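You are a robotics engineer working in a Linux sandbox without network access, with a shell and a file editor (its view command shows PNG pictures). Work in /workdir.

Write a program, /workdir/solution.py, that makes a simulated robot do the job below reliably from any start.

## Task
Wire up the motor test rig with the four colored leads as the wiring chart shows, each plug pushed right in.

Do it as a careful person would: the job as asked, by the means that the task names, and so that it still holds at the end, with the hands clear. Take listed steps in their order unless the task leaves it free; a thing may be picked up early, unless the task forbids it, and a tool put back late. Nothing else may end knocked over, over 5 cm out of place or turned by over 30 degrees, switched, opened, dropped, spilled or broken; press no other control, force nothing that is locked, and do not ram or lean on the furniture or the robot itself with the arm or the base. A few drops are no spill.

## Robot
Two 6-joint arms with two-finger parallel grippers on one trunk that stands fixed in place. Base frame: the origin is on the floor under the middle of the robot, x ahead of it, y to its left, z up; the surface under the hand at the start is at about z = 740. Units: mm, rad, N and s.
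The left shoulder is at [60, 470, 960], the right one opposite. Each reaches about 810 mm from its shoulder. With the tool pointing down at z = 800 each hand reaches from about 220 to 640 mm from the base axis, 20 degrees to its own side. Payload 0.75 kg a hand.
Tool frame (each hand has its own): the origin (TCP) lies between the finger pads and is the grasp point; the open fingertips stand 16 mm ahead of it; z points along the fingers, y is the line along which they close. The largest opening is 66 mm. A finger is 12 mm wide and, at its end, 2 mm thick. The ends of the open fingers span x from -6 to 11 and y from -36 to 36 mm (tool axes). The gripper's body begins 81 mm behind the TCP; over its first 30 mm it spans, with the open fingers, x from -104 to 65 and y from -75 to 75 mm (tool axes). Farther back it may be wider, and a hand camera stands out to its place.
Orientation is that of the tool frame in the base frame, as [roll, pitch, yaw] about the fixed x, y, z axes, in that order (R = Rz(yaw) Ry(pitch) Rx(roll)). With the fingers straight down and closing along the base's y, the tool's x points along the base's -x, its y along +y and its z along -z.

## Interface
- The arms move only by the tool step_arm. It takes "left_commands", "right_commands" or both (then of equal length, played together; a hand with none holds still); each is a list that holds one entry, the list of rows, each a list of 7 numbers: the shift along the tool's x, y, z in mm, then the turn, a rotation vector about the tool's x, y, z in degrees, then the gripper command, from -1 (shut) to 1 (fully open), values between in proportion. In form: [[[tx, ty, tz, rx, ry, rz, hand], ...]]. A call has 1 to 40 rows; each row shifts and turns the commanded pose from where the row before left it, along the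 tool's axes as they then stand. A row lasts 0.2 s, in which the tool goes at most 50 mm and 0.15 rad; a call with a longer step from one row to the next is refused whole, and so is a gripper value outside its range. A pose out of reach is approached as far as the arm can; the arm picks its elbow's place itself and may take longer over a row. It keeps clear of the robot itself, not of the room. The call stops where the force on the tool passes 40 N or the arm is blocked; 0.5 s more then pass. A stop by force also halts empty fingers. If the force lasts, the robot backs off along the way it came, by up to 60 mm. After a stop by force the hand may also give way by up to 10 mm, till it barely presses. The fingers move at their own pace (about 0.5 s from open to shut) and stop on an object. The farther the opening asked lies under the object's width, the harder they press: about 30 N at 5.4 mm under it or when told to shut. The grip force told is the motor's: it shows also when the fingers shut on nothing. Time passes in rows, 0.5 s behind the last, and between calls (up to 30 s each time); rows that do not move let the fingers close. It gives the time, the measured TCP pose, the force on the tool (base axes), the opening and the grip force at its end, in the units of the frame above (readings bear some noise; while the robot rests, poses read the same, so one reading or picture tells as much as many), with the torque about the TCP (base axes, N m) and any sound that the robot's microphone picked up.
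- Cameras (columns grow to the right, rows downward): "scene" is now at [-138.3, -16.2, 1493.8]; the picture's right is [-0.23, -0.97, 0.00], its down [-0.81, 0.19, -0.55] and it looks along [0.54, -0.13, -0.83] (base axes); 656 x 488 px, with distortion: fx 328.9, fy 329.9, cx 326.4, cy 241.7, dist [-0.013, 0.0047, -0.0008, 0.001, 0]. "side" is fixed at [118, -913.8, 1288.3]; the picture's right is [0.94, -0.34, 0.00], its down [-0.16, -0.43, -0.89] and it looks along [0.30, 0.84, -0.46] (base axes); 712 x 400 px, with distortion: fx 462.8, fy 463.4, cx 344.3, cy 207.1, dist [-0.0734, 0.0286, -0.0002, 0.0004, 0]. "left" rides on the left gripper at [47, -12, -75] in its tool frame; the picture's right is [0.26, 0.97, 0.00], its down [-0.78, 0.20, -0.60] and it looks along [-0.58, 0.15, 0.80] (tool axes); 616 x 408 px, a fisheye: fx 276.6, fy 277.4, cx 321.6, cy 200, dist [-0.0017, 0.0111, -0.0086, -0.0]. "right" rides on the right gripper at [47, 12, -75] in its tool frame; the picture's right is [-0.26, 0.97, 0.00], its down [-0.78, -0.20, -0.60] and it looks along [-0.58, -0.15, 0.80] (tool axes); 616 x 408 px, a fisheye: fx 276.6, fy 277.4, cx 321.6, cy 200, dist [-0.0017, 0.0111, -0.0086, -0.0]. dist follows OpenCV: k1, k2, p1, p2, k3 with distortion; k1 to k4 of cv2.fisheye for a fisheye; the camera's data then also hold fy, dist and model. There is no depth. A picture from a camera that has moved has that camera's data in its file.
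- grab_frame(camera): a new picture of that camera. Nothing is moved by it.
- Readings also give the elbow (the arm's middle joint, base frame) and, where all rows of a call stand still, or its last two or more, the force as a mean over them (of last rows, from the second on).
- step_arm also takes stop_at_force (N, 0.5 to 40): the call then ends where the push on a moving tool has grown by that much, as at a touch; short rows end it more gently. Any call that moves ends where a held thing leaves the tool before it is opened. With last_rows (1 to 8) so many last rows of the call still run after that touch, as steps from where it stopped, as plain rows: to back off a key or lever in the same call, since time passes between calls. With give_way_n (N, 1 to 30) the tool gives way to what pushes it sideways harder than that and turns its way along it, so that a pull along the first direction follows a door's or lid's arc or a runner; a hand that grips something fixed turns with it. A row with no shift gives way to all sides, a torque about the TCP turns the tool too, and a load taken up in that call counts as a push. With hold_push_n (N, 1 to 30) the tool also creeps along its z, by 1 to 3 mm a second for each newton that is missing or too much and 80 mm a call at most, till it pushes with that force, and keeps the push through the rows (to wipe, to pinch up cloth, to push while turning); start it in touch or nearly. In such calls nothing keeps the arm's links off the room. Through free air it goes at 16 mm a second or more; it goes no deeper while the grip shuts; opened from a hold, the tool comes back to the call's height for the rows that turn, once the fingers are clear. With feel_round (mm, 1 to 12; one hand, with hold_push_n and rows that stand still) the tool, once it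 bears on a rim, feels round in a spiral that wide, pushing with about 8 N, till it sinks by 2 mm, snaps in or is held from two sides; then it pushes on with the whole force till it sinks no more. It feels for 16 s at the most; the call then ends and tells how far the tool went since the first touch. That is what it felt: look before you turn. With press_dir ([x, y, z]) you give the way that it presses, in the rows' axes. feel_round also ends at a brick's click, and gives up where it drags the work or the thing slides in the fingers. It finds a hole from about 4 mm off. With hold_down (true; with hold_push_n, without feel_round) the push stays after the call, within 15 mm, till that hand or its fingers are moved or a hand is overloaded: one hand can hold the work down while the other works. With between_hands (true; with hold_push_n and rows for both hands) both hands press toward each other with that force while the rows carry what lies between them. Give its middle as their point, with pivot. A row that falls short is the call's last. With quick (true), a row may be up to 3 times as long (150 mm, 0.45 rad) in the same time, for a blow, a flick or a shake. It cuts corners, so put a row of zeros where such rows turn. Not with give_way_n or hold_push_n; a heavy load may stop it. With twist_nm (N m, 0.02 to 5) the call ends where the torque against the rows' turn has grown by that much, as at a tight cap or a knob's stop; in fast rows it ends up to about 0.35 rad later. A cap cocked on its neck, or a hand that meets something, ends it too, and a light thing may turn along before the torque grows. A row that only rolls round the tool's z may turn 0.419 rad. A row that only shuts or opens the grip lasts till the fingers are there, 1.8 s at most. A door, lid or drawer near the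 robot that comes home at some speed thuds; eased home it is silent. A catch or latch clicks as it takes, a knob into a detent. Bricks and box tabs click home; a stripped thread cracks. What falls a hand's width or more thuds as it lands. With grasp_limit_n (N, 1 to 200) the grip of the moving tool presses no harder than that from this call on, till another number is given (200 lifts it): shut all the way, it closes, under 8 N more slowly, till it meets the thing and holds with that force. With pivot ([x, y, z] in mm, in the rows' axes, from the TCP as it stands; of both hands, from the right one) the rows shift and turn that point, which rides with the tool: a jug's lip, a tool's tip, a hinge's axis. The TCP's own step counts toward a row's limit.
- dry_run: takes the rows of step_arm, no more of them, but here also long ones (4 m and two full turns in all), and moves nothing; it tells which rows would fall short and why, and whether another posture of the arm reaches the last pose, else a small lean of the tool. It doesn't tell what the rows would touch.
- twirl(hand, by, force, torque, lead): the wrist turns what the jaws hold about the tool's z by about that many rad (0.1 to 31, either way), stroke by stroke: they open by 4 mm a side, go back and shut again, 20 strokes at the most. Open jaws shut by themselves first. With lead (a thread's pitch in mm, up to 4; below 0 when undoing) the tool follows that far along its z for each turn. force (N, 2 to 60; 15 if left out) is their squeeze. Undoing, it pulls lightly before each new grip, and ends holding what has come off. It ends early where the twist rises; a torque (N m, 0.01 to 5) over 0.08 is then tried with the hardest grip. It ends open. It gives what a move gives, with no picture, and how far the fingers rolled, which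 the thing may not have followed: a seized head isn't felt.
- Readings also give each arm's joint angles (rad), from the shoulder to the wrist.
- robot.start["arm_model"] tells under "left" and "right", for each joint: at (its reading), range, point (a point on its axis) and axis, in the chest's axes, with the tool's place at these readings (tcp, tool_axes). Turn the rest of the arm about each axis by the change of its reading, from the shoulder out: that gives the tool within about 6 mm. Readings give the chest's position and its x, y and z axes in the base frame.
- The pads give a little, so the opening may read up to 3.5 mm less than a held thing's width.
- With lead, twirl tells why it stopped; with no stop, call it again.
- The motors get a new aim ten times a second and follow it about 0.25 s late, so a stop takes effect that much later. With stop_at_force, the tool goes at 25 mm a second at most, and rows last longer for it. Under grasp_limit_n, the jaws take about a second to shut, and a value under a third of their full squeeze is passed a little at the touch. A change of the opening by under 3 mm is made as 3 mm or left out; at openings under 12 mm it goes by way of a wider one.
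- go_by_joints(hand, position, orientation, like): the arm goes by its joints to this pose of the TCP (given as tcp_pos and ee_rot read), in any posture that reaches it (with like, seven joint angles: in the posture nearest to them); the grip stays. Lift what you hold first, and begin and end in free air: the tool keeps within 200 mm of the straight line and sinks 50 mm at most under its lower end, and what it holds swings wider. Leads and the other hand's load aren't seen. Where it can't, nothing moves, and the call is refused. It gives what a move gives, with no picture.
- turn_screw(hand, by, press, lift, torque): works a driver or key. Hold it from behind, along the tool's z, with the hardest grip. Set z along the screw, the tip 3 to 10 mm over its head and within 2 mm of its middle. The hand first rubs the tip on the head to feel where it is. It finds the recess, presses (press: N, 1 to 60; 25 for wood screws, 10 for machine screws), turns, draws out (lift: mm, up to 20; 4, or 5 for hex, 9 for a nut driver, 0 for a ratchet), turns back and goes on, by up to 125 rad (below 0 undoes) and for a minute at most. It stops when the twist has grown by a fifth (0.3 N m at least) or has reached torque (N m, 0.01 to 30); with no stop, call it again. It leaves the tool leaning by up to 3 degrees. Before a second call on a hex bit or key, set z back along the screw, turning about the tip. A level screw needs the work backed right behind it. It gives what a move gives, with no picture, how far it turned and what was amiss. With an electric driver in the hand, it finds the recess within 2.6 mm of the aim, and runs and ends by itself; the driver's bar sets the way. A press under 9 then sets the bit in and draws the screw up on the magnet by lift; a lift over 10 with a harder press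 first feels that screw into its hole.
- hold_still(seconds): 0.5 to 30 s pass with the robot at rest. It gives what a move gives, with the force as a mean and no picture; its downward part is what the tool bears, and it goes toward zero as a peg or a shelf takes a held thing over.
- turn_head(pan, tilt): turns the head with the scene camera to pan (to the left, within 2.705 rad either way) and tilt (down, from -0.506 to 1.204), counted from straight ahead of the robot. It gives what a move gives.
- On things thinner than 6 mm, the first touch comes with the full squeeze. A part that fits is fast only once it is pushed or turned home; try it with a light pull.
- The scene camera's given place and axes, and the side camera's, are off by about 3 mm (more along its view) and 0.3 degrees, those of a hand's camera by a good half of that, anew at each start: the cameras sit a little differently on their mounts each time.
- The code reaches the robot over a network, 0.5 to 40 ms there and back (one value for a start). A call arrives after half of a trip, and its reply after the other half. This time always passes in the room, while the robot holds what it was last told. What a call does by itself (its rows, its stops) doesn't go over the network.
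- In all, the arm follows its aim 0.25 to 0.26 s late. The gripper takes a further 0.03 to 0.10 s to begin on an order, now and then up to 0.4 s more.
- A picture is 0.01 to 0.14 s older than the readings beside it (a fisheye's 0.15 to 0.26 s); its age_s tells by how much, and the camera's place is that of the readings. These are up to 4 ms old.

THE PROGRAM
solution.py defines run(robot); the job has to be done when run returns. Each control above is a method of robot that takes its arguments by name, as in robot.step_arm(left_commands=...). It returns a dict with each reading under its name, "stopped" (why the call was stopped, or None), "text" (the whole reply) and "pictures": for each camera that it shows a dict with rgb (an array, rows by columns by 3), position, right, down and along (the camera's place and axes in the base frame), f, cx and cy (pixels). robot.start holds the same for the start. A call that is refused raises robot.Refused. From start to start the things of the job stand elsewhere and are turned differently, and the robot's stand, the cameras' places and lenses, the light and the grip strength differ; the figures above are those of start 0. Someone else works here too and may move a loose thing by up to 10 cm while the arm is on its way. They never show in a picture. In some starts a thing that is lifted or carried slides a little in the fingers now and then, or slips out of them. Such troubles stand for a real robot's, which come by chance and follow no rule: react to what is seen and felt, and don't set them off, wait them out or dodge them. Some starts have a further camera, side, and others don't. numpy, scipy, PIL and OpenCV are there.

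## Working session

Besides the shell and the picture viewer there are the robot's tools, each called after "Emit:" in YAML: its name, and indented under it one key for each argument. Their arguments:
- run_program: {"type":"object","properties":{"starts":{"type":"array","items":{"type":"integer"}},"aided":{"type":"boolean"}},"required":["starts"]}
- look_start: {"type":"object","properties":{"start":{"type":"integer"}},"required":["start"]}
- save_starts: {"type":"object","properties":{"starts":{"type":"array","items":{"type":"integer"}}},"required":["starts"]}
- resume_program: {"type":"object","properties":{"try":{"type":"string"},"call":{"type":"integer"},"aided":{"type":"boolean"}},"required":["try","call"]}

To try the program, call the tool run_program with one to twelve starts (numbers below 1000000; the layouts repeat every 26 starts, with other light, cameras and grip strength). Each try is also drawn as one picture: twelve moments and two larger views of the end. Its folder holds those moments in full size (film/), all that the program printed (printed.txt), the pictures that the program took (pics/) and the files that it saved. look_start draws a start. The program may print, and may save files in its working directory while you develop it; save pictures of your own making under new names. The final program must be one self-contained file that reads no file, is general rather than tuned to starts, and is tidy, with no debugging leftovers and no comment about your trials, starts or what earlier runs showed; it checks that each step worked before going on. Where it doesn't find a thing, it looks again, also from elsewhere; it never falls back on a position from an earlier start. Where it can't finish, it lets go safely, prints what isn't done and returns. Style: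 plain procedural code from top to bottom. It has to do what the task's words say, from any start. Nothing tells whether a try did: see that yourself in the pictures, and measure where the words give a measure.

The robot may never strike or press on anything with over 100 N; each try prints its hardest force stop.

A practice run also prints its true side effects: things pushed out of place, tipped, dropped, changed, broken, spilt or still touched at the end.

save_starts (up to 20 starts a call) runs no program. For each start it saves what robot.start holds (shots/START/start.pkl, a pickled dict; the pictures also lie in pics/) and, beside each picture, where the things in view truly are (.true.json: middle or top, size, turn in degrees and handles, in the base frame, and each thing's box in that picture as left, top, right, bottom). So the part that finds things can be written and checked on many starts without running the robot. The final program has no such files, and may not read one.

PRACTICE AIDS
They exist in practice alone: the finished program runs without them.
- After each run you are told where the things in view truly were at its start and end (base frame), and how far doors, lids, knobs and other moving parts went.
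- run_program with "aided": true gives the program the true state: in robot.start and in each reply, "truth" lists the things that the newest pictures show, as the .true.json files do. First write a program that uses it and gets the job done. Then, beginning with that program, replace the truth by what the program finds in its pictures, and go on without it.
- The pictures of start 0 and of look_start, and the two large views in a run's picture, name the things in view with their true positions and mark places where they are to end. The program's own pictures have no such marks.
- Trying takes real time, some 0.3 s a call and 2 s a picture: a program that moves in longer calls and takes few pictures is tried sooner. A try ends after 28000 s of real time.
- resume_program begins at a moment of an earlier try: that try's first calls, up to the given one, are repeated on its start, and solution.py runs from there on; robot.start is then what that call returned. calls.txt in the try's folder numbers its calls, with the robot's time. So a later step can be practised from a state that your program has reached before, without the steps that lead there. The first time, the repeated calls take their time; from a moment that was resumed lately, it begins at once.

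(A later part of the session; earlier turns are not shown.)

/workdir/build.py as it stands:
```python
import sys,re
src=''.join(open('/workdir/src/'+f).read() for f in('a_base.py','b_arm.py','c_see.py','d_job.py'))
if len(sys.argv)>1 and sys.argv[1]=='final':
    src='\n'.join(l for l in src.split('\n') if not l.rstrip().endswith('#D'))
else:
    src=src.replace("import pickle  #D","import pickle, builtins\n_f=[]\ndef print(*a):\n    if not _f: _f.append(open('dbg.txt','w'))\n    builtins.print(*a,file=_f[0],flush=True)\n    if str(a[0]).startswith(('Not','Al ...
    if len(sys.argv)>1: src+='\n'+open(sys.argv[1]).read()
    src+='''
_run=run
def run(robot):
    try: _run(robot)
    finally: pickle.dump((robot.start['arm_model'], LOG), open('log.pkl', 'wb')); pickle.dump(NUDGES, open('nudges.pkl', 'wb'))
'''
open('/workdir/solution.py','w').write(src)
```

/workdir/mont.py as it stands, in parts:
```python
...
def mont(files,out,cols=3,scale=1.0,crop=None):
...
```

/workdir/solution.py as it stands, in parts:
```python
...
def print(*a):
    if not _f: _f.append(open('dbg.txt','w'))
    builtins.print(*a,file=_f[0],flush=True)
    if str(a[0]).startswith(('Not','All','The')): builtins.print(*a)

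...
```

Emit:
resume_program:
  try: "056_start313"
  call: 1216

```text
start 313: the program ran to its end; ended at 1566 s after 5 calls; force stops 1, the hardest at 40 N; side effects: rig red lead is still touched; picture: runs/057_start313/film.png
truly, at the start (base frame, mm): red lead middle [283.0, -22.0, 743.0]; red plug middle [373.0, 52.0, 745.0], turned -73.0 degrees; red plug middle [399.0, -34.0, 745.0], turned -73.0 degrees; black lead middle [298.0, -318.0, 743.0]; black plug middle [406.0, -273.0, 745.0], turned -90.0 degrees; black plug middle [406.0, -363.0, 745.0], turned -90.0 degrees; yellow lead middle [287.0, 221.0, 743.0]; yellow plug middle [404.0, 234.0, 745.0], turned -106.0 degrees; yellow plug middle [379.0, 148.0, 745.0], turned -106.0 degrees; blue lead middle [262.0, -165.0, 743.0]; blue plug middle [379.0, -152.0, 745.0], turned -106.0 degrees; blue plug middle [354.0, -238.0, 745.0], turned -106.0 degrees; motor stand middle [555.0, -300.0, 806.0], turned -93.0 degrees; bench supply middle [520.0, 104.0, 796.0], turned -91.0 degrees; speed controller middle [534.0, -88.0, 789.0], turned -93.0 degrees; wiring chart middle [749.0, -142.0, 873.0], turned -91.0 degrees
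truly, at the end (base frame, mm): red lead middle [383.0, 124.0, 830.0]; red plug middle [446.0, 138.0, 782.0], turned -113.0 degrees; red plug middle [474.0, 21.0, 781.0], turned -138.0 degrees; black lead middle [357.0, 63.0, 763.0]; black plug middle [464.0, -22.0, 780.0], turned 77.0 degrees; black plug middle [291.0, 61.0, 751.0], turned -22.0 degrees; yellow lead middle [386.0, -199.0, 770.0]; yellow plug middle [451.0, -77.0, 780.0], turned -102.0 degrees; yellow plug middle [479.0, -324.0, 780.0], turned -91.0 degrees; blue lead middle [363.0, -198.0, 759.0]; blue plug middle [441.0, -120.0, 780.0], turned -103.0 degrees; blue plug middle [480.0, -280.0, 780.0], turned -14.0 degrees; bench supply middle [522.0, 129.0, 796.0], turned -114.0 degrees; distance sensor middle [418.0, 375.0, 763.0], turned -90.0 degrees; rover controller middle [289.0, 403.0, 749.0], turned -98.0 degrees; rover wheel middle [498.0, 378.0, 775.0], turned -180.0 degrees
```

View /workdir/v/a.png

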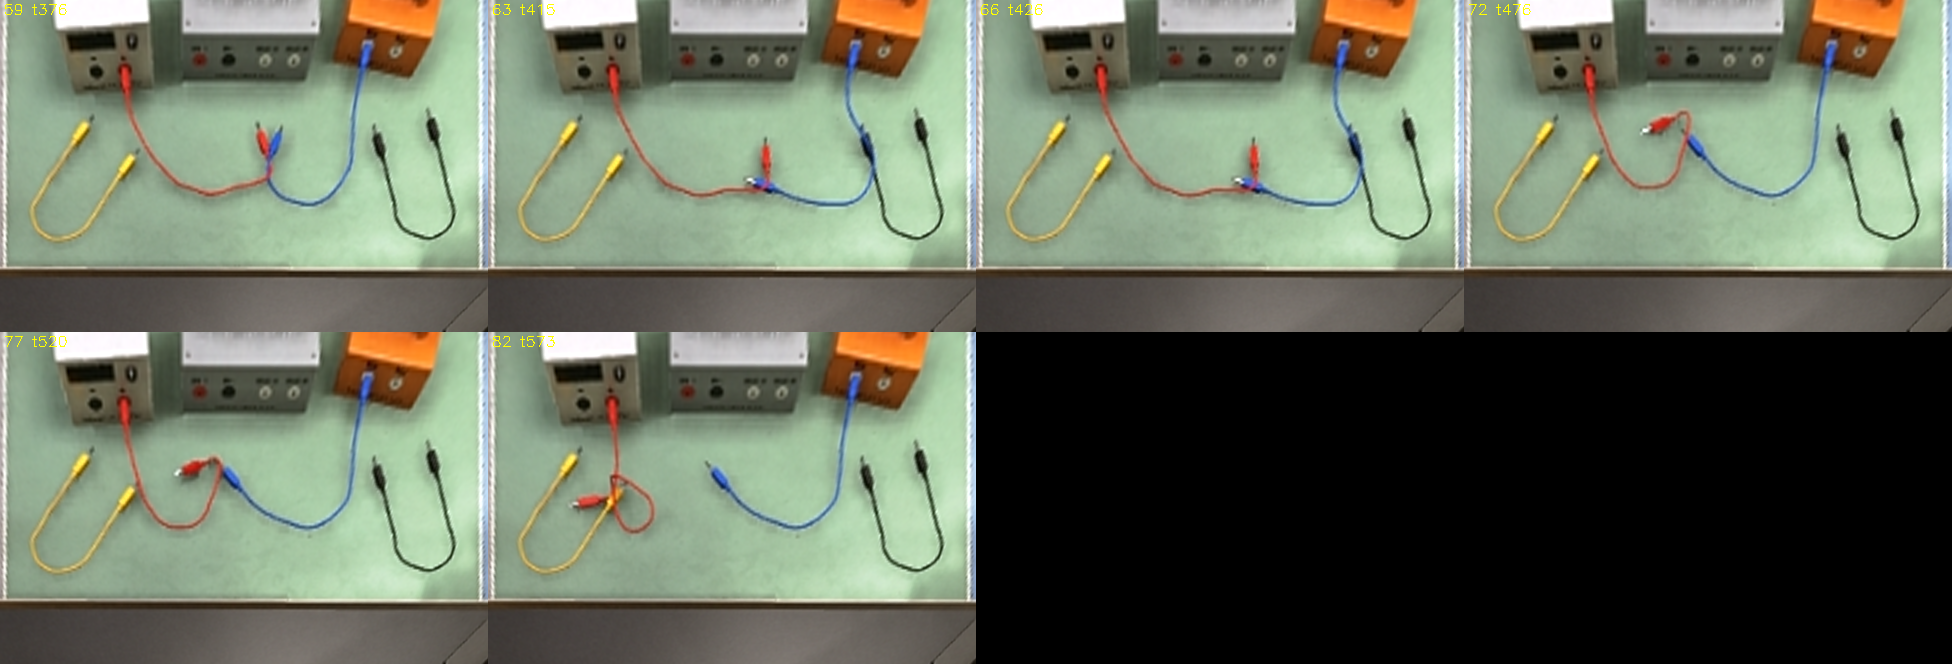

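```bash
cd /workdir; cat runs/057_start313/dbg.txt | cut -c1-200; cat runs/057_start313/calls.txt | tail -6; ls runs/057_start313/pics runs/057_start313/film | tail -40
```

```text
   ! left 1563 ['stopped in row 11 (left hand): the force on the tool passed its limit at 40 N (the readings are from after the stop); the commanded pose is now the measured one']
 box supply [477.9 154.  740. ] -23 0.54
 box controller [478.9 -51.7 740. ] -13 0.83
1216 1560.4 s step_arm
1217 1562.9 s step_arm
1218 1563.7 s step_arm
1219 1564.7 s turn_head
1220 1565.7 s hold_still
1221 1565.7 s grab_frame
runs/057_start313/film:
00_0s.png
01_53s.png
02_98s.png
03_158s.png
04_246s.png
05_374s.png
06_600s.png
07_745s.png
08_917s.png
09_1130s.png
10_1392s.png
11_1566s.png

runs/057_start313/pics:
1289_scene.json
1289_scene.png
```

View /workdir/runs/057_start313/film.png

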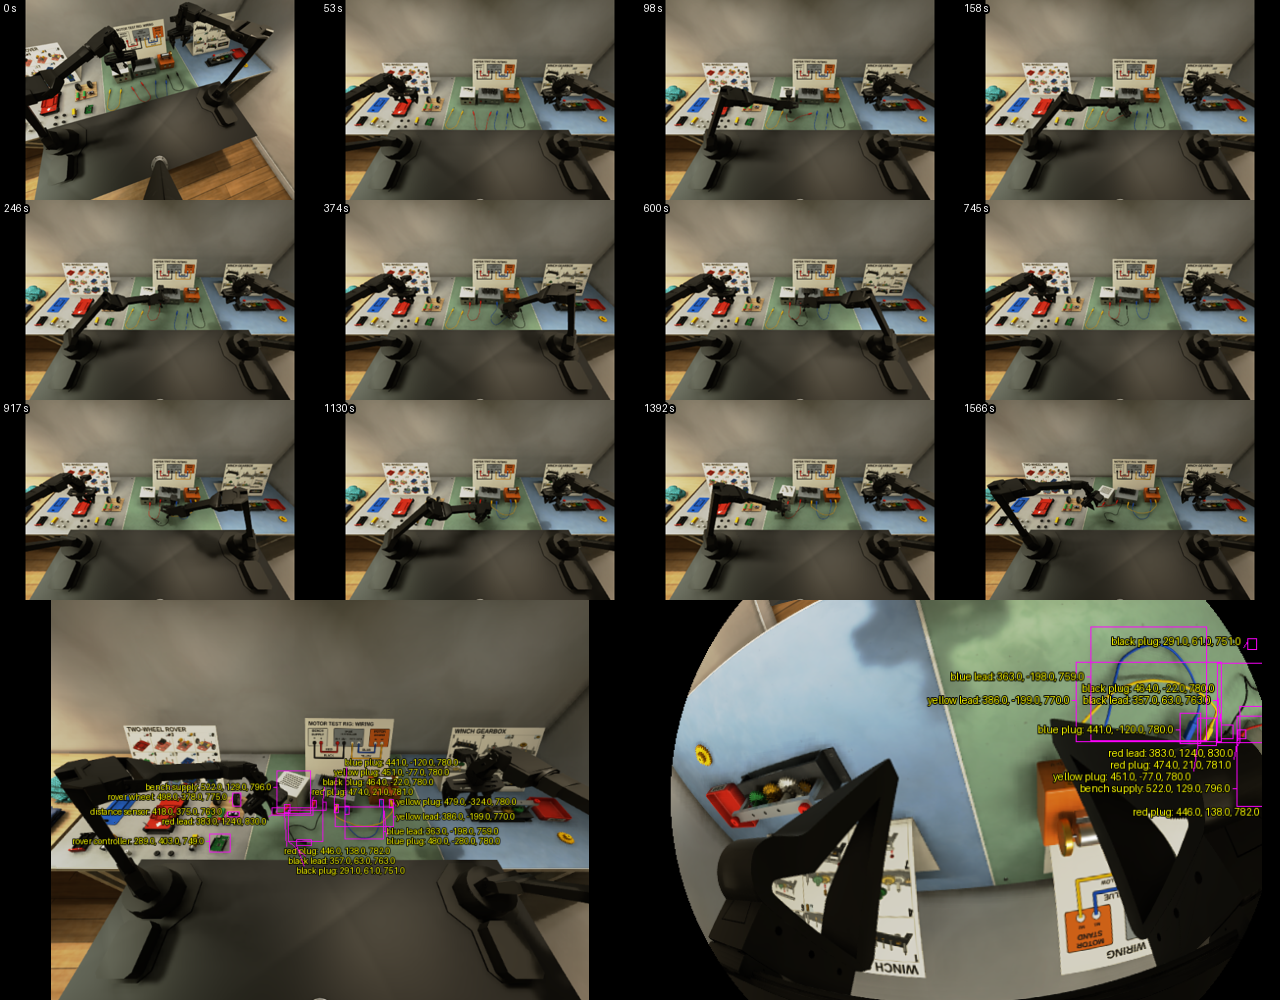

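```bash
cd /workdir && cp src_056/*.py src/ && python build.py final && python /tmp/unused.py; python -c "import ast;ast.parse(open('solution.py').read());print('ok')"; grep -n -E "#D|pickle|open\(|LOG|TAG|truth|NUDGES|dbg" solution.py; grep -n "print(" solution.py; wc -l solution.py; cp solution.py solution_058.py; diff solution_051.py solution.py | grep -c '^[<>]'
```

```text
unused top run
attrs stored never read []
longest 126 0
ok
1832:        print('The robot refused a move:', refusal)
1839:        print('All eight plugs are home.')
1841:        print('Not done: the rig or its chart was not found.')
1844:        print('Not done:', ', '.join(left) or 'the last check of the plugs')
1844 solution.py
67
```

Emit:
run_program:
  starts: [325,326,327,328,329,330,331,332,333,334]
  aided: false

```text
start 325: the program ran to its end; ended at 1056 s after 801 calls; force stops 0; side effects: none; picture: runs/058_start325/film.png
truly, at the start (base frame, mm): red lead middle [242.0, -18.0, 744.0]; red plug middle [329.0, 53.0, 745.0], turned -70.0 degrees; red plug middle [359.0, -12.0, 745.0], turned -67.0 degrees; black lead middle [262.0, -164.0, 743.0]; black plug middle [370.0, -119.0, 745.0], turned -90.0 degrees; black plug middle [370.0, -209.0, 745.0], turned -90.0 degrees; yellow lead middle [293.0, 205.0, 743.0]; yellow plug middle [403.0, 247.0, 745.0], turned -92.0 degrees; yellow plug middle [400.0, 157.0, 745.0], turned -92.0 degrees; blue lead middle [278.0, -24.0, 743.0]; blue plug middle [394.0, 8.0, 745.0], turned -97.0 degrees; blue plug middle [376.0, -85.0, 745.0], turned -96.0 degrees; motor stand middle [548.0, -251.0, 806.0], turned -108.0 degrees; speed controller middle [536.0, -42.0, 789.0], turned -83.0 degrees; bench supply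 middle [526.0, 162.0, 796.0], turned -85.0 degrees
truly, at the end (base frame, mm): red lead middle [350.0, 74.0, 761.0]; red plug middle [458.0, 138.0, 780.0], turned -86.0 degrees; red plug middle [451.0, 20.0, 780.0], turned -83.0 degrees; black lead middle [368.0, 83.0, 769.0]; black plug middle [455.0, 182.0, 780.0], turned -86.0 degrees; black plug middle [456.0, -24.0, 780.0], turned -82.0 degrees; yellow lead middle [368.0, -164.0, 764.0]; yellow plug middle [471.0, -257.0, 780.0], turned 75.0 degrees; yellow plug middle [463.0, -79.0, 780.0], turned 97.0 degrees; blue lead middle [374.0, -160.0, 765.0]; blue plug middle [468.0, -123.0, 780.0], turned -83.0 degrees; blue plug middle [483.0, -214.0, 780.0], turned -105.0 degrees; rover controller middle [289.0, 453.0, 749.0], turned -98.0 degrees; distance sensor middle [418.0, 425.0, 763.0], turned -90.0 degrees; gear motor middle [288.0, 548.0, 751.0], turned -175.0 degrees; lithium cell middle [424.0, 482.0, 755.0], turned -90.0 degrees
truly, parts that move: motor pinion turns from 0 (shut) to 360 (open) degrees: 0 at the start, 0 to 0 on the way, 0 at the end
All eight plugs are home.

start 326: the program ran to its end; ended at 924 s after 688 calls; force stops 0; side effects: none; picture: runs/058_start326/film.png
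truly, at the start (base frame, mm): red lead middle [309.0, 55.0, 743.0]; red plug middle [420.0, 92.0, 745.0], turned -94.0 degrees; red plug middle [414.0, 3.0, 745.0], turned -94.0 degrees; black lead middle [383.0, -300.0, 743.0]; black plug middle [478.0, -231.0, 745.0], turned -77.0 degrees; black plug middle [499.0, -319.0, 745.0], turned -77.0 degrees; yellow lead middle [315.0, 192.0, 743.0]; yellow plug middle [418.0, 249.0, 745.0], turned -84.0 degrees; yellow plug middle [428.0, 160.0, 745.0], turned -84.0 degrees; blue lead middle [303.0, -108.0, 743.0]; blue plug middle [396.0, -37.0, 745.0], turned -75.0 degrees; blue plug middle [419.0, -124.0, 745.0], turned -75.0 degrees; bench supply middle [601.0, 195.0, 796.0], turned -101.0 degrees; speed controller middle [572.0, 2.0, 789.0], turned -89.0 degrees; distance sensor middle [468.0, 475.0, 763.0], turned -90.0 degrees; motor stand middle [598.0, -197.0, 806.0], turned -90.0 degrees
truly, at the end (base frame, mm): red lead middle [410.0, 148.0, 760.0]; red plug middle [528.0, 190.0, 780.0], turned -102.0 degrees; red plug middle [495.0, 72.0, 780.0], turned -89.0 degrees; black lead middle [428.0, 148.0, 767.0]; black plug middle [495.0, 28.0, 780.0], turned 104.0 degrees; black plug middle [537.0, 233.0, 780.0], turned 78.0 degrees; yellow lead middle [415.0, -135.0, 766.0]; yellow plug middle [522.0, -221.0, 780.0], turned 91.0 degrees; yellow plug middle [496.0, -28.0, 780.0], turned 90.0 degrees; blue lead middle [405.0, -128.0, 759.0]; blue plug middle [496.0, -72.0, 780.0], turned -89.0 degrees; blue plug middle [521.0, -177.0, 780.0], turned -89.0 degrees; rover controller middle [339.0, 503.0, 749.0], turned -98.0 degrees; distance sensor middle [468.0, 475.0, 763.0], turned -90.0 degrees;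 gear motor middle [338.0, 598.0, 751.0], turned -175.0 degrees; lithium cell middle [474.0, 532.0, 755.0], turned -90.0 degrees
All eight plugs are home.

start 327: the program ran to its end; ended at 1121 s after 821 calls; force stops 0; side effects: none; picture: runs/058_start327/film.png
truly, at the start (base frame, mm): red lead middle [284.0, 59.0, 743.0]; red plug middle [390.0, 108.0, 745.0], turned -88.0 degrees; red plug middle [394.0, 18.0, 745.0], turned -88.0 degrees; black lead middle [299.0, -341.0, 743.0]; black plug middle [372.0, -249.0, 745.0], turned -61.0 degrees; black plug middle [415.0, -328.0, 745.0], turned -61.0 degrees; yellow lead middle [339.0, 348.0, 743.0]; yellow plug middle [456.0, 352.0, 745.0], turned -111.0 degrees; yellow plug middle [425.0, 268.0, 745.0], turned -111.0 degrees; blue lead middle [311.0, -82.0, 743.0]; blue plug middle [413.0, -25.0, 745.0], turned -84.0 degrees; blue plug middle [423.0, -114.0, 745.0], turned -84.0 degrees; motor stand middle [578.0, -207.0, 806.0], turned -92.0 degrees; speed controller middle [580.0, -9.0, 789.0], turned -99.0 degrees; bench supply middle [570.0, 208.0, 796.0], turned -94.0 degrees; distance sensor middle [418.0, 475.0, 763.0], turned -90.0 degrees
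truly, at the end (base frame, mm): red lead middle [404.0, 125.0, 761.0]; red plug middle [496.0, 192.0, 780.0], turned -95.0 degrees; red plug middle [516.0, 53.0, 780.0], turned -90.0 degrees; black lead middle [419.0, 123.0, 768.0]; black plug middle [501.0, 236.0, 780.0], turned -95.0 degrees; black plug middle [517.0, 9.0, 780.0], turned -90.0 degrees; yellow lead middle [416.0, -149.0, 765.0]; yellow plug middle [517.0, -47.0, 780.0], turned -29.0 degrees; yellow plug middle [504.0, -234.0, 780.0], turned -89.0 degrees; blue lead middle [405.0, -139.0, 759.0]; blue plug middle [517.0, -91.0, 780.0], turned -90.0 degrees; blue plug middle [503.0, -190.0, 780.0], turned -89.0 degrees; rover controller middle [289.0, 503.0, 749.0], turned -98.0 degrees; distance sensor middle [418.0, 475.0, 763.0], turned -90.0 degrees; red thumb nut middle [434.0, -608.0, 837.0], turned -90.0 degrees; lithium cell middle [424.0, 532.0, 755.0], turned -90.0 degrees
truly, parts that move: motor pinion turns from 0 (shut) to 360 (open) degrees: 0 at the start, 0 to 0 on the way, 0 at the end
All eight plugs are home.

start 328: the program ran to its end; ended at 900 s after 657 calls; force stops 0; side effects: none; picture: runs/058_start328/film.png
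truly, at the start (base frame, mm): red lead middle [352.0, 105.0, 743.0]; red plug middle [469.0, 120.0, 745.0], turned -105.0 degrees; red plug middle [445.0, 33.0, 745.0], turned -105.0 degrees; black lead middle [318.0, -153.0, 743.0]; black plug middle [407.0, -77.0, 745.0], turned -72.0 degrees; black plug middle [435.0, -162.0, 745.0], turned -72.0 degrees; yellow lead middle [314.0, 225.0, 743.0]; yellow plug middle [396.0, 309.0, 745.0], turned -67.0 degrees; yellow plug middle [431.0, 226.0, 745.0], turned -67.0 degrees; blue lead middle [340.0, -92.0, 744.0]; blue plug middle [442.0, -34.0, 745.0], turned -83.0 degrees; blue plug middle [453.0, -124.0, 745.0], turned -83.0 degrees; bench supply middle [606.0, 221.0, 796.0], turned -79.0 degrees; speed controller middle [588.0, -3.0, 789.0], turned -92.0 degrees; motor stand middle [617.0, -223.0, 806.0], turned -108.0 degrees
truly, at the end (base frame, mm): red lead middle [423.0, 134.0, 761.0]; red plug middle [540.0, 192.0, 780.0], turned -81.0 degrees; red plug middle [514.0, 72.0, 780.0], turned -92.0 degrees; black lead middle [427.0, 133.0, 765.0]; black plug middle [533.0, 236.0, 780.0], turned -81.0 degrees; black plug middle [512.0, 28.0, 780.0], turned -92.0 degrees; yellow lead middle [430.0, -127.0, 763.0]; yellow plug middle [537.0, -222.0, 780.0], turned 73.0 degrees; yellow plug middle [510.0, -28.0, 780.0], turned 142.0 degrees; blue lead middle [425.0, -123.0, 765.0]; blue plug middle [509.0, -72.0, 780.0], turned -92.0 degrees; blue plug middle [550.0, -180.0, 780.0], turned -107.0 degrees; rover controller middle [339.0, 503.0, 749.0], turned -98.0 degrees; distance sensor middle [468.0, 475.0, 763.0], turned -90.0 degrees; gear motor middle [338.0, 598.0, 751.0], turned -175.0 degrees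; lithium cell middle [474.0, 532.0, 755.0], turned -90.0 degrees
truly, parts that move: motor pinion turns from 0 (shut) to 360 (open) degrees: 0 at the start, 0 to 0 on the way, 0 at the end
All eight plugs are home.

start 329: the program ran to its end; ended at 1009 s after 739 calls; force stops 0; side effects: none; picture: runs/058_start329/film.png
truly, at the start (base frame, mm): red lead middle [309.0, 68.0, 743.0]; red plug middle [427.0, 63.0, 745.0], turned -115.0 degrees; red plug middle [388.0, -19.0, 745.0], turned -115.0 degrees; black lead middle [313.0, -182.0, 744.0]; black plug middle [427.0, -118.0, 745.0], turned -75.0 degrees; black plug middle [412.0, -220.0, 745.0], turned -81.0 degrees; yellow lead middle [281.0, 186.0, 743.0]; yellow plug middle [364.0, 269.0, 745.0], turned -68.0 degrees; yellow plug middle [398.0, 185.0, 745.0], turned -68.0 degrees; blue lead middle [346.0, -102.0, 743.0]; blue plug middle [460.0, -86.0, 745.0], turned -102.0 degrees; blue plug middle [441.0, -174.0, 745.0], turned -106.0 degrees; bench supply middle [566.0, 141.0, 796.0], turned -88.0 degrees; speed controller middle [577.0, -57.0, 789.0], turned -89.0 degrees; distance sensor middle [418.0, 425.0, 763.0], turned -90.0 degrees; rover wheel middle [498.0, 429.0, 775.0], turned -180.0 degrees
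truly, at the end (base frame, mm): red lead middle [392.0, 65.0, 761.0]; red plug middle [494.0, 119.0, 780.0], turned -89.0 degrees; red plug middle [499.0, 14.0, 780.0], turned -89.0 degrees; black lead middle [400.0, 67.0, 767.0]; black plug middle [500.0, -30.0, 780.0], turned 90.0 degrees; black plug middle [495.0, 163.0, 780.0], turned 91.0 degrees; yellow lead middle [398.0, -184.0, 761.0]; yellow plug middle [500.0, -86.0, 780.0], turned -89.0 degrees; yellow plug middle [486.0, -279.0, 780.0], turned -88.0 degrees; blue lead middle [391.0, -173.0, 763.0]; blue plug middle [501.0, -130.0, 780.0], turned -89.0 degrees; blue plug middle [484.0, -235.0, 780.0], turned -88.0 degrees; rover controller middle [289.0, 453.0, 749.0], turned -98.0 degrees; distance sensor middle [418.0, 425.0, 763.0], turned -90.0 degrees; gear motor middle [288.0, 548.0, 751.0], turned -175.0 degrees; lithium cell middle [424.0, 482.0, 755.0], turned -90.0 degrees
truly, parts that move: motor pinion turns from 0 (shut) to 360 (open) degrees: 0 at the start, 0 to 0 on the way, 0 at the end
All eight plugs are home.

start 330: the program ran to its end; ended at 922 s after 700 calls; force stops 0; side effects: none; picture: runs/058_start330/film.png
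truly, at the start (base frame, mm): red lead middle [272.0, 150.0, 744.0]; red plug middle [385.0, 167.0, 745.0], turned -102.0 degrees; red plug middle [372.0, 95.0, 745.0], turned -99.0 degrees; black lead middle [308.0, -201.0, 743.0]; black plug middle [408.0, -139.0, 745.0], turned -81.0 degrees; black plug middle [422.0, -228.0, 745.0], turned -81.0 degrees; yellow lead middle [313.0, 167.0, 743.0]; yellow plug middle [413.0, 229.0, 745.0], turned -82.0 degrees; yellow plug middle [427.0, 140.0, 745.0], turned -81.0 degrees; blue lead middle [307.0, -7.0, 743.0]; blue plug middle [424.0, 7.0, 745.0], turned -106.0 degrees; blue plug middle [399.0, -80.0, 745.0], turned -106.0 degrees; bench supply middle [557.0, 284.0, 796.0], turned -56.0 degrees; motor stand middle [554.0, -155.0, 806.0], turned -94.0 degrees; speed controller middle [559.0, 54.0, 789.0], turned -83.0 degrees; distance sensor middle [418.0, 525.0, 763.0], turned -90.0 degrees
truly, at the end (base frame, mm): red lead middle [394.0, 153.0, 761.0]; red plug middle [512.0, 225.0, 780.0], turned -55.0 degrees; red plug middle [476.0, 119.0, 780.0], turned -84.0 degrees; black lead middle [387.0, 153.0, 765.0]; black plug middle [481.0, 76.0, 780.0], turned 95.0 degrees; black plug middle [487.0, 261.0, 780.0], turned 125.0 degrees; yellow lead middle [388.0, -77.0, 764.0]; yellow plug middle [487.0, 20.0, 780.0], turned -84.0 degrees; yellow plug middle [481.0, -181.0, 780.0], turned -90.0 degrees; blue lead middle [382.0, -75.0, 760.0]; blue plug middle [491.0, -24.0, 780.0], turned -84.0 degrees; blue plug middle [481.0, -137.0, 780.0], turned -90.0 degrees; red thumb nut middle [434.0, -558.0, 837.0], turned -90.0 degrees; distance sensor middle [418.0, 525.0, 763.0], turned -90.0 degrees; rover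 controller middle [289.0, 553.0, 749.0], turned -98.0 degrees; motor pinion middle [434.0, -588.0, 781.0], turned to 0.0 degrees (shut 0.0, open 360.0)
truly, parts that move: motor pinion turns from 0 (shut) to 360 (open) degrees: 0 at the start, 0 to 0 on the way, 0 at the end
All eight plugs are home.

start 331: the program ran to its end; ended at 893 s after 665 calls; force stops 0; side effects: none; picture: runs/058_start331/film.png
truly, at the start (base frame, mm): red lead middle [341.0, 180.0, 743.0]; red plug middle [446.0, 232.0, 745.0], turned -86.0 degrees; red plug middle [452.0, 143.0, 745.0], turned -86.0 degrees; black lead middle [264.0, -73.0, 743.0]; black plug middle [350.0, 6.0, 745.0], turned -69.0 degrees; black plug middle [381.0, -77.0, 746.0], turned -71.0 degrees; yellow lead middle [360.0, 333.0, 743.0]; yellow plug middle [475.0, 359.0, 745.0], turned -100.0 degrees; yellow plug middle [459.0, 270.0, 745.0], turned -100.0 degrees; blue lead middle [374.0, -116.0, 743.0]; blue plug middle [429.0, -12.0, 745.0], turned -51.0 degrees; blue plug middle [486.0, -82.0, 745.0], turned -51.0 degrees; motor stand middle [614.0, -114.0, 806.0], turned -94.0 degrees; speed controller middle [599.0, 102.0, 789.0], turned -90.0 degrees
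truly, at the end (base frame, mm): red lead middle [431.0, 246.0, 760.0]; red plug middle [536.0, 295.0, 780.0], turned -100.0 degrees; red plug middle [533.0, 180.0, 780.0], turned -92.0 degrees; black lead middle [444.0, 249.0, 765.0]; black plug middle [543.0, 338.0, 780.0], turned -100.0 degrees; black plug middle [532.0, 136.0, 780.0], turned -92.0 degrees; yellow lead middle [439.0, -27.0, 768.0]; yellow plug middle [530.0, 80.0, 780.0], turned -91.0 degrees; yellow plug middle [536.0, -131.0, 780.0], turned -94.0 degrees; blue lead middle [433.0, -22.0, 761.0]; blue plug middle [529.0, 36.0, 780.0], turned -92.0 degrees; blue plug middle [539.0, -87.0, 780.0], turned -94.0 degrees; red thumb nut middle [484.0, -508.0, 837.0], turned -90.0 degrees; motor pinion middle [484.0, -538.0, 781.0], turned to 0.0 degrees (shut 0.0, open 360.0); rover controller middle [339.0, 603.0, 749.0], turned -98.0 degrees; bridge bar middle [484.0, -610.0, 826.0], turned -90.0 degrees
truly, parts that move: motor pinion turns from 0 (shut) to 360 (open) degrees: 0 at the start, 0 to 0 on the way, 0 at the end
All eight plugs are home.

start 332: the program ran to its end; ended at 941 s after 693 calls; force stops 0; side effects: none; picture: runs/058_start332/film.png
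truly, at the start (base frame, mm): red lead middle [247.0, 17.0, 744.0]; red plug middle [364.0, 12.0, 745.0], turned -116.0 degrees; red plug middle [326.0, -70.0, 746.0], turned -115.0 degrees; black lead middle [252.0, -218.0, 743.0]; black plug middle [368.0, -200.0, 745.0], turned -104.0 degrees; black plug middle [347.0, -287.0, 745.0], turned -104.0 degrees; yellow lead middle [301.0, 190.0, 743.0]; yellow plug middle [403.0, 248.0, 745.0], turned -83.0 degrees; yellow plug middle [414.0, 159.0, 745.0], turned -83.0 degrees; blue lead middle [285.0, -77.0, 743.0]; blue plug middle [401.0, -54.0, 745.0], turned -101.0 degrees; blue plug middle [383.0, -143.0, 745.0], turned -101.0 degrees; bench supply middle [562.0, 213.0, 796.0], turned -84.0 degrees; speed controller middle [552.0, 8.0, 789.0], turned -91.0 degrees; motor stand middle [555.0, -202.0, 806.0], turned -89.0 degrees
truly, at the end (base frame, mm): red lead middle [383.0, 127.0, 766.0]; red plug middle [494.0, 184.0, 780.0], turned -84.0 degrees; red plug middle [478.0, 83.0, 780.0], turned -91.0 degrees; black lead middle [383.0, 130.0, 778.0]; black plug middle [477.0, 39.0, 780.0], turned 88.0 degrees; black plug middle [489.0, 228.0, 780.0], turned 138.0 degrees; yellow lead middle [382.0, -122.0, 768.0]; yellow plug middle [478.0, -223.0, 780.0], turned 90.0 degrees; yellow plug middle [475.0, -17.0, 780.0], turned 89.0 degrees; blue lead middle [374.0, -125.0, 760.0]; blue plug middle [473.0, -61.0, 780.0], turned -91.0 degrees; blue plug middle [479.0, -179.0, 780.0], turned -90.0 degrees; rover controller middle [289.0, 503.0, 749.0], turned -98.0 degrees; distance sensor middle [418.0, 475.0, 763.0], turned -90.0 degrees; red thumb nut middle [434.0, -608.0, 837.0], turned -90.0 degrees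; lithium cell middle [424.0, 532.0, 755.0], turned -90.0 degrees
truly, parts that move: motor pinion turns from 0 (shut) to 360 (open) degrees: 0 at the start, 0 to 0 on the way, 0 at the end
All eight plugs are home.

start 333: the program ran to its end; ended at 948 s after 708 calls; force stops 0; side effects: none; picture: runs/058_start333/film.png
truly, at the start (base frame, mm): red lead middle [348.0, -7.0, 745.0]; red plug middle [440.0, 61.0, 745.0], turned -76.0 degrees; red plug middle [463.0, -26.0, 745.0], turned -76.0 degrees; black lead middle [316.0, -364.0, 743.0]; black plug middle [396.0, -279.0, 745.0], turned -65.0 degrees; black plug middle [433.0, -360.0, 745.0], turned -65.0 degrees; yellow lead middle [250.0, 90.0, 742.0]; yellow plug middle [363.0, 121.0, 745.0], turned -97.0 degrees; yellow plug middle [352.0, 32.0, 745.0], turned -97.0 degrees; blue lead middle [325.0, -168.0, 743.0]; blue plug middle [421.0, -100.0, 745.0], turned -77.0 degrees; blue plug middle [440.0, -188.0, 745.0], turned -77.0 degrees; bench supply middle [585.0, 158.0, 796.0], turned -74.0 degrees; distance sensor middle [468.0, 425.0, 763.0], turned -90.0 degrees; speed controller middle [621.0, -60.0, 789.0], turned -87.0 degrees; motor stand middle [585.0, -284.0, 806.0], turned -112.0 degrees
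truly, at the end (base frame, mm): red lead middle [431.0, 46.0, 762.0]; red plug middle [523.0, 119.0, 780.0], turned -75.0 degrees; red plug middle [546.0, 7.0, 780.0], turned -86.0 degrees; black lead middle [436.0, 47.0, 760.0]; black plug middle [511.0, 161.0, 780.0], turned -75.0 degrees; black plug middle [549.0, -36.0, 780.0], turned -87.0 degrees; yellow lead middle [432.0, -168.0, 763.0]; yellow plug middle [554.0, -93.0, 780.0], turned -86.0 degrees; yellow plug middle [505.0, -278.0, 780.0], turned -111.0 degrees; blue lead middle [436.0, -168.0, 761.0]; blue plug middle [556.0, -137.0, 780.0], turned -86.0 degrees; blue plug middle [521.0, -237.0, 780.0], turned -111.0 degrees; rover controller middle [339.0, 453.0, 749.0], turned -98.0 degrees; gear motor middle [338.0, 548.0, 751.0], turned -175.0 degrees; distance sensor middle [468.0, 425.0, 763.0], turned -90.0 degrees; lithium cell middle [474.0, 482.0, 755.0], turned -90.0 degrees
All eight plugs are home.

start 334: the program ran to its end; ended at 939 s after 689 calls; force stops 0; side effects: none; picture: runs/058_start334/film.png
truly, at the start (base frame, mm): red lead middle [283.0, 61.0, 743.0]; red plug middle [394.0, 98.0, 745.0], turned -94.0 degrees; red plug middle [388.0, 8.0, 745.0], turned -94.0 degrees; black lead middle [302.0, -264.0, 744.0]; black plug middle [416.0, -236.0, 746.0], turned -99.0 degrees; black plug middle [402.0, -326.0, 745.0], turned -99.0 degrees; yellow lead middle [291.0, 255.0, 743.0]; yellow plug middle [389.0, 321.0, 745.0], turned -78.0 degrees; yellow plug middle [407.0, 233.0, 745.0], turned -78.0 degrees; blue lead middle [344.0, -182.0, 743.0]; blue plug middle [428.0, -100.0, 745.0], turned -69.0 degrees; blue plug middle [461.0, -184.0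, 745.0], turned -68.0 degrees; bench supply middle [537.0, 213.0, 796.0], turned -87.0 degrees; speed controller middle [549.0, 2.0, 789.0], turned -90.0 degrees; motor stand middle [583.0, -218.0, 806.0], turned -101.0 degrees; distance sensor middle [418.0, 475.0, 763.0], turned -90.0 degrees
truly, at the end (base frame, mm): red lead middle [365.0, 136.0, 762.0]; red plug middle [466.0, 194.0, 780.0], turned -90.0 degrees; red plug middle [472.0, 74.0, 780.0], turned -90.0 degrees; black lead middle [375.0, 137.0, 770.0]; black plug middle [472.0, 30.0, 780.0], turned 46.0 degrees; black plug middle [466.0, 238.0, 780.0], turned 91.0 degrees; yellow lead middle [396.0, -136.0, 764.0]; yellow plug middle [472.0, -26.0, 780.0], turned -87.0 degrees; yellow plug middle [504.0, -229.0, 780.0], turned -99.0 degrees; blue lead middle [389.0, -131.0, 760.0]; blue plug middle [472.0, -70.0, 780.0], turned -90.0 degrees; blue plug middle [512.0, -186.0, 780.0], turned -99.0 degrees; rover controller middle [289.0, 503.0, 749.0], turned -98.0 degrees; distance sensor middle [418.0, 475.0, 763.0], turned -90.0 degrees; lithium cell middle [424.0, 532.0, 755.0], turned -90.0 degrees; gear motor middle [288.0, 598.0, 751.0], turned -175.0 degrees
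truly, parts that move: motor pinion turns from 0 (shut) to 360 (open) degrees: 0 at the start, 0 to 0 on the way, 0 at the end
All eight plugs are home.
```

```bash
cd /workdir && cmp solution.py solution_058.py && python - <<'E'
import numpy as np
# start: box middle, turn; end: plugs left to right (supply: black, red; controller: red, black, yellow, blue; motor: blue, yellow)
D={
325:(((526,162,-85),(536,-42,-83),(548,-251,-108)),[(455,182),(458,138)],[(451,20),(456,-24),(463,-79),(468,-123)],[(483,-214),(471,-257)]),
326:(((601,195,-101),(572,2,-89),(598,-197,-90)),[(537,233),(528,190)],[(495,72),(495,28),(496,-28),(496,-72)],[(521,-177),(522,-221)]),
327:(((570,208,-94),(580,-9,-99),(578,-207,-92)),[(501,236),(496,192)],[(516,53),(517,9),(517,-47),(517,-91)],[(503,-190),(504,-234)]),
328:(((606,221,-79),(588,-3,-92),(617,-223,-108)),[(533,236),(540,192)],[(514,72),(512,28),(510,-28),(509,-72)],[(550,-180),(537,-222)]),
329:(((566,141,-88),(577,-57,-89),None),[(495,163),(494,119)],[(499,14),(500,-30),(500,-86),(501,-130)],[(484,-235),(486,-279)]),
330:(((557,284,-56),(559,54,-83),(554,-155,-94)),[(487,261),(512,225)],[(476,119),(481,76),(487,20),(491,-24)],[(481,-137),(481,-181)]),
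331:((None,(599,102,-90),(614,-114,-94)),[(543,338),(536,295)],[(533,180),(532,136),(530,80),(529,36)],[(539,-87),(536,-131)]),
332:(((562,213,-84),(552,8,-91),(555,-202,-89)),[(489,228),(494,184)],[(478,83),(477,39),(475,-17),(473,-61)],[(479,-179),(478,-223)]),
333:(((585,158,-74),(621,-60,-87),(585,-284,-112)),[(511,161),(523,119)],[(546,7),(549,-36),(554,-93),(556,-137)],[(521,-237),(505,-278)]),
334:(((537,213,-87),(549,2,-90),(583,-218,-101)),[(466,238),(466,194)],[(472,74),(472,30),(472,-26),(472,-70)],[(512,-186),(504,-229)])}
for s,(B,*P) in D.items():
    out=[]
    for b,p,d in zip(B,P,(71,76,76)):
        p=np.array(p,float); y=(p[0]-p[-1]); y/=np.linalg.norm(y); x=np.array([y[1],-y[0]]); m=p.mean(0)+d*x
        a=np.degrees(np.arctan2(x[1],x[0]))
        out.append('%2.0f mm %3.0f deg line %.1f'%(np.linalg.norm(m-b[:2]),a-b[2]-90,np.ptp(p@x)) if b else 'end at %s %.0f'%(m.round(),a))
    print(s,' | '.join(out))
E
python - <<'E'
from lv import *
import json
ims=[];ch=[]
for s in range(325,335):
    fs=sorted(glob.glob(f'runs/058_start{s}/pics/*_scene.png'),key=lambda f:int(f.split('/')[-1].split('_')[0]))
    pair=[]
    for f in (fs[1],fs[-1]):
        im=cv2.imread(f)[...,::-1][150:330,220:440]; im=np.clip(im*min(2,200/np.percentile(im,90)),0,255).astype(np.uint8)
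        im=np.ascontiguousarray(cv2.resize(im,None,fx=2.2,fy=2.2,interpolation=cv2.INTER_CUBIC)); cv2.putText(im,f"{s} {f.split('/')[-1]}",(3,14),0,.5,(255,255,0),1); ims.append(im)
mont(ims,'/workdir/v/a.png',4)
E
```

```text
325  3 mm  -1 deg line 0.0 |  1 mm  -0 deg line 0.5 |  5 mm   2 deg line 0.0
326  2 mm  -1 deg line 0.0 |  2 mm  -1 deg line 0.6 |  1 mm   1 deg line 0.0
327  2 mm  -2 deg line 0.0 | 16 mm   9 deg line 0.7 |  4 mm   3 deg line 0.0
328  4 mm  -2 deg line 0.0 |  1 mm   0 deg line 0.5 |  1 mm   1 deg line 0.0
329  2 mm  -3 deg line 0.0 |  1 mm  -0 deg line 0.8 | end at [ 561. -254.] 3
330  1 mm   1 deg line 0.0 |  2 mm  -1 deg line 0.6 |  5 mm   4 deg line 0.0
331 end at [610. 305.] -9 |  9 mm  -2 deg line 0.4 |  1 mm   0 deg line 0.0
332  1 mm   0 deg line 0.0 |  0 mm  -1 deg line 0.5 |  1 mm  -2 deg line 0.0
333  2 mm  -0 deg line 0.0 |  6 mm   1 deg line 1.1 |  2 mm   1 deg line 0.0
334  3 mm  -3 deg line 0.0 |  1 mm   0 deg line 0.0 |  3 mm   0 deg line 0.0
```

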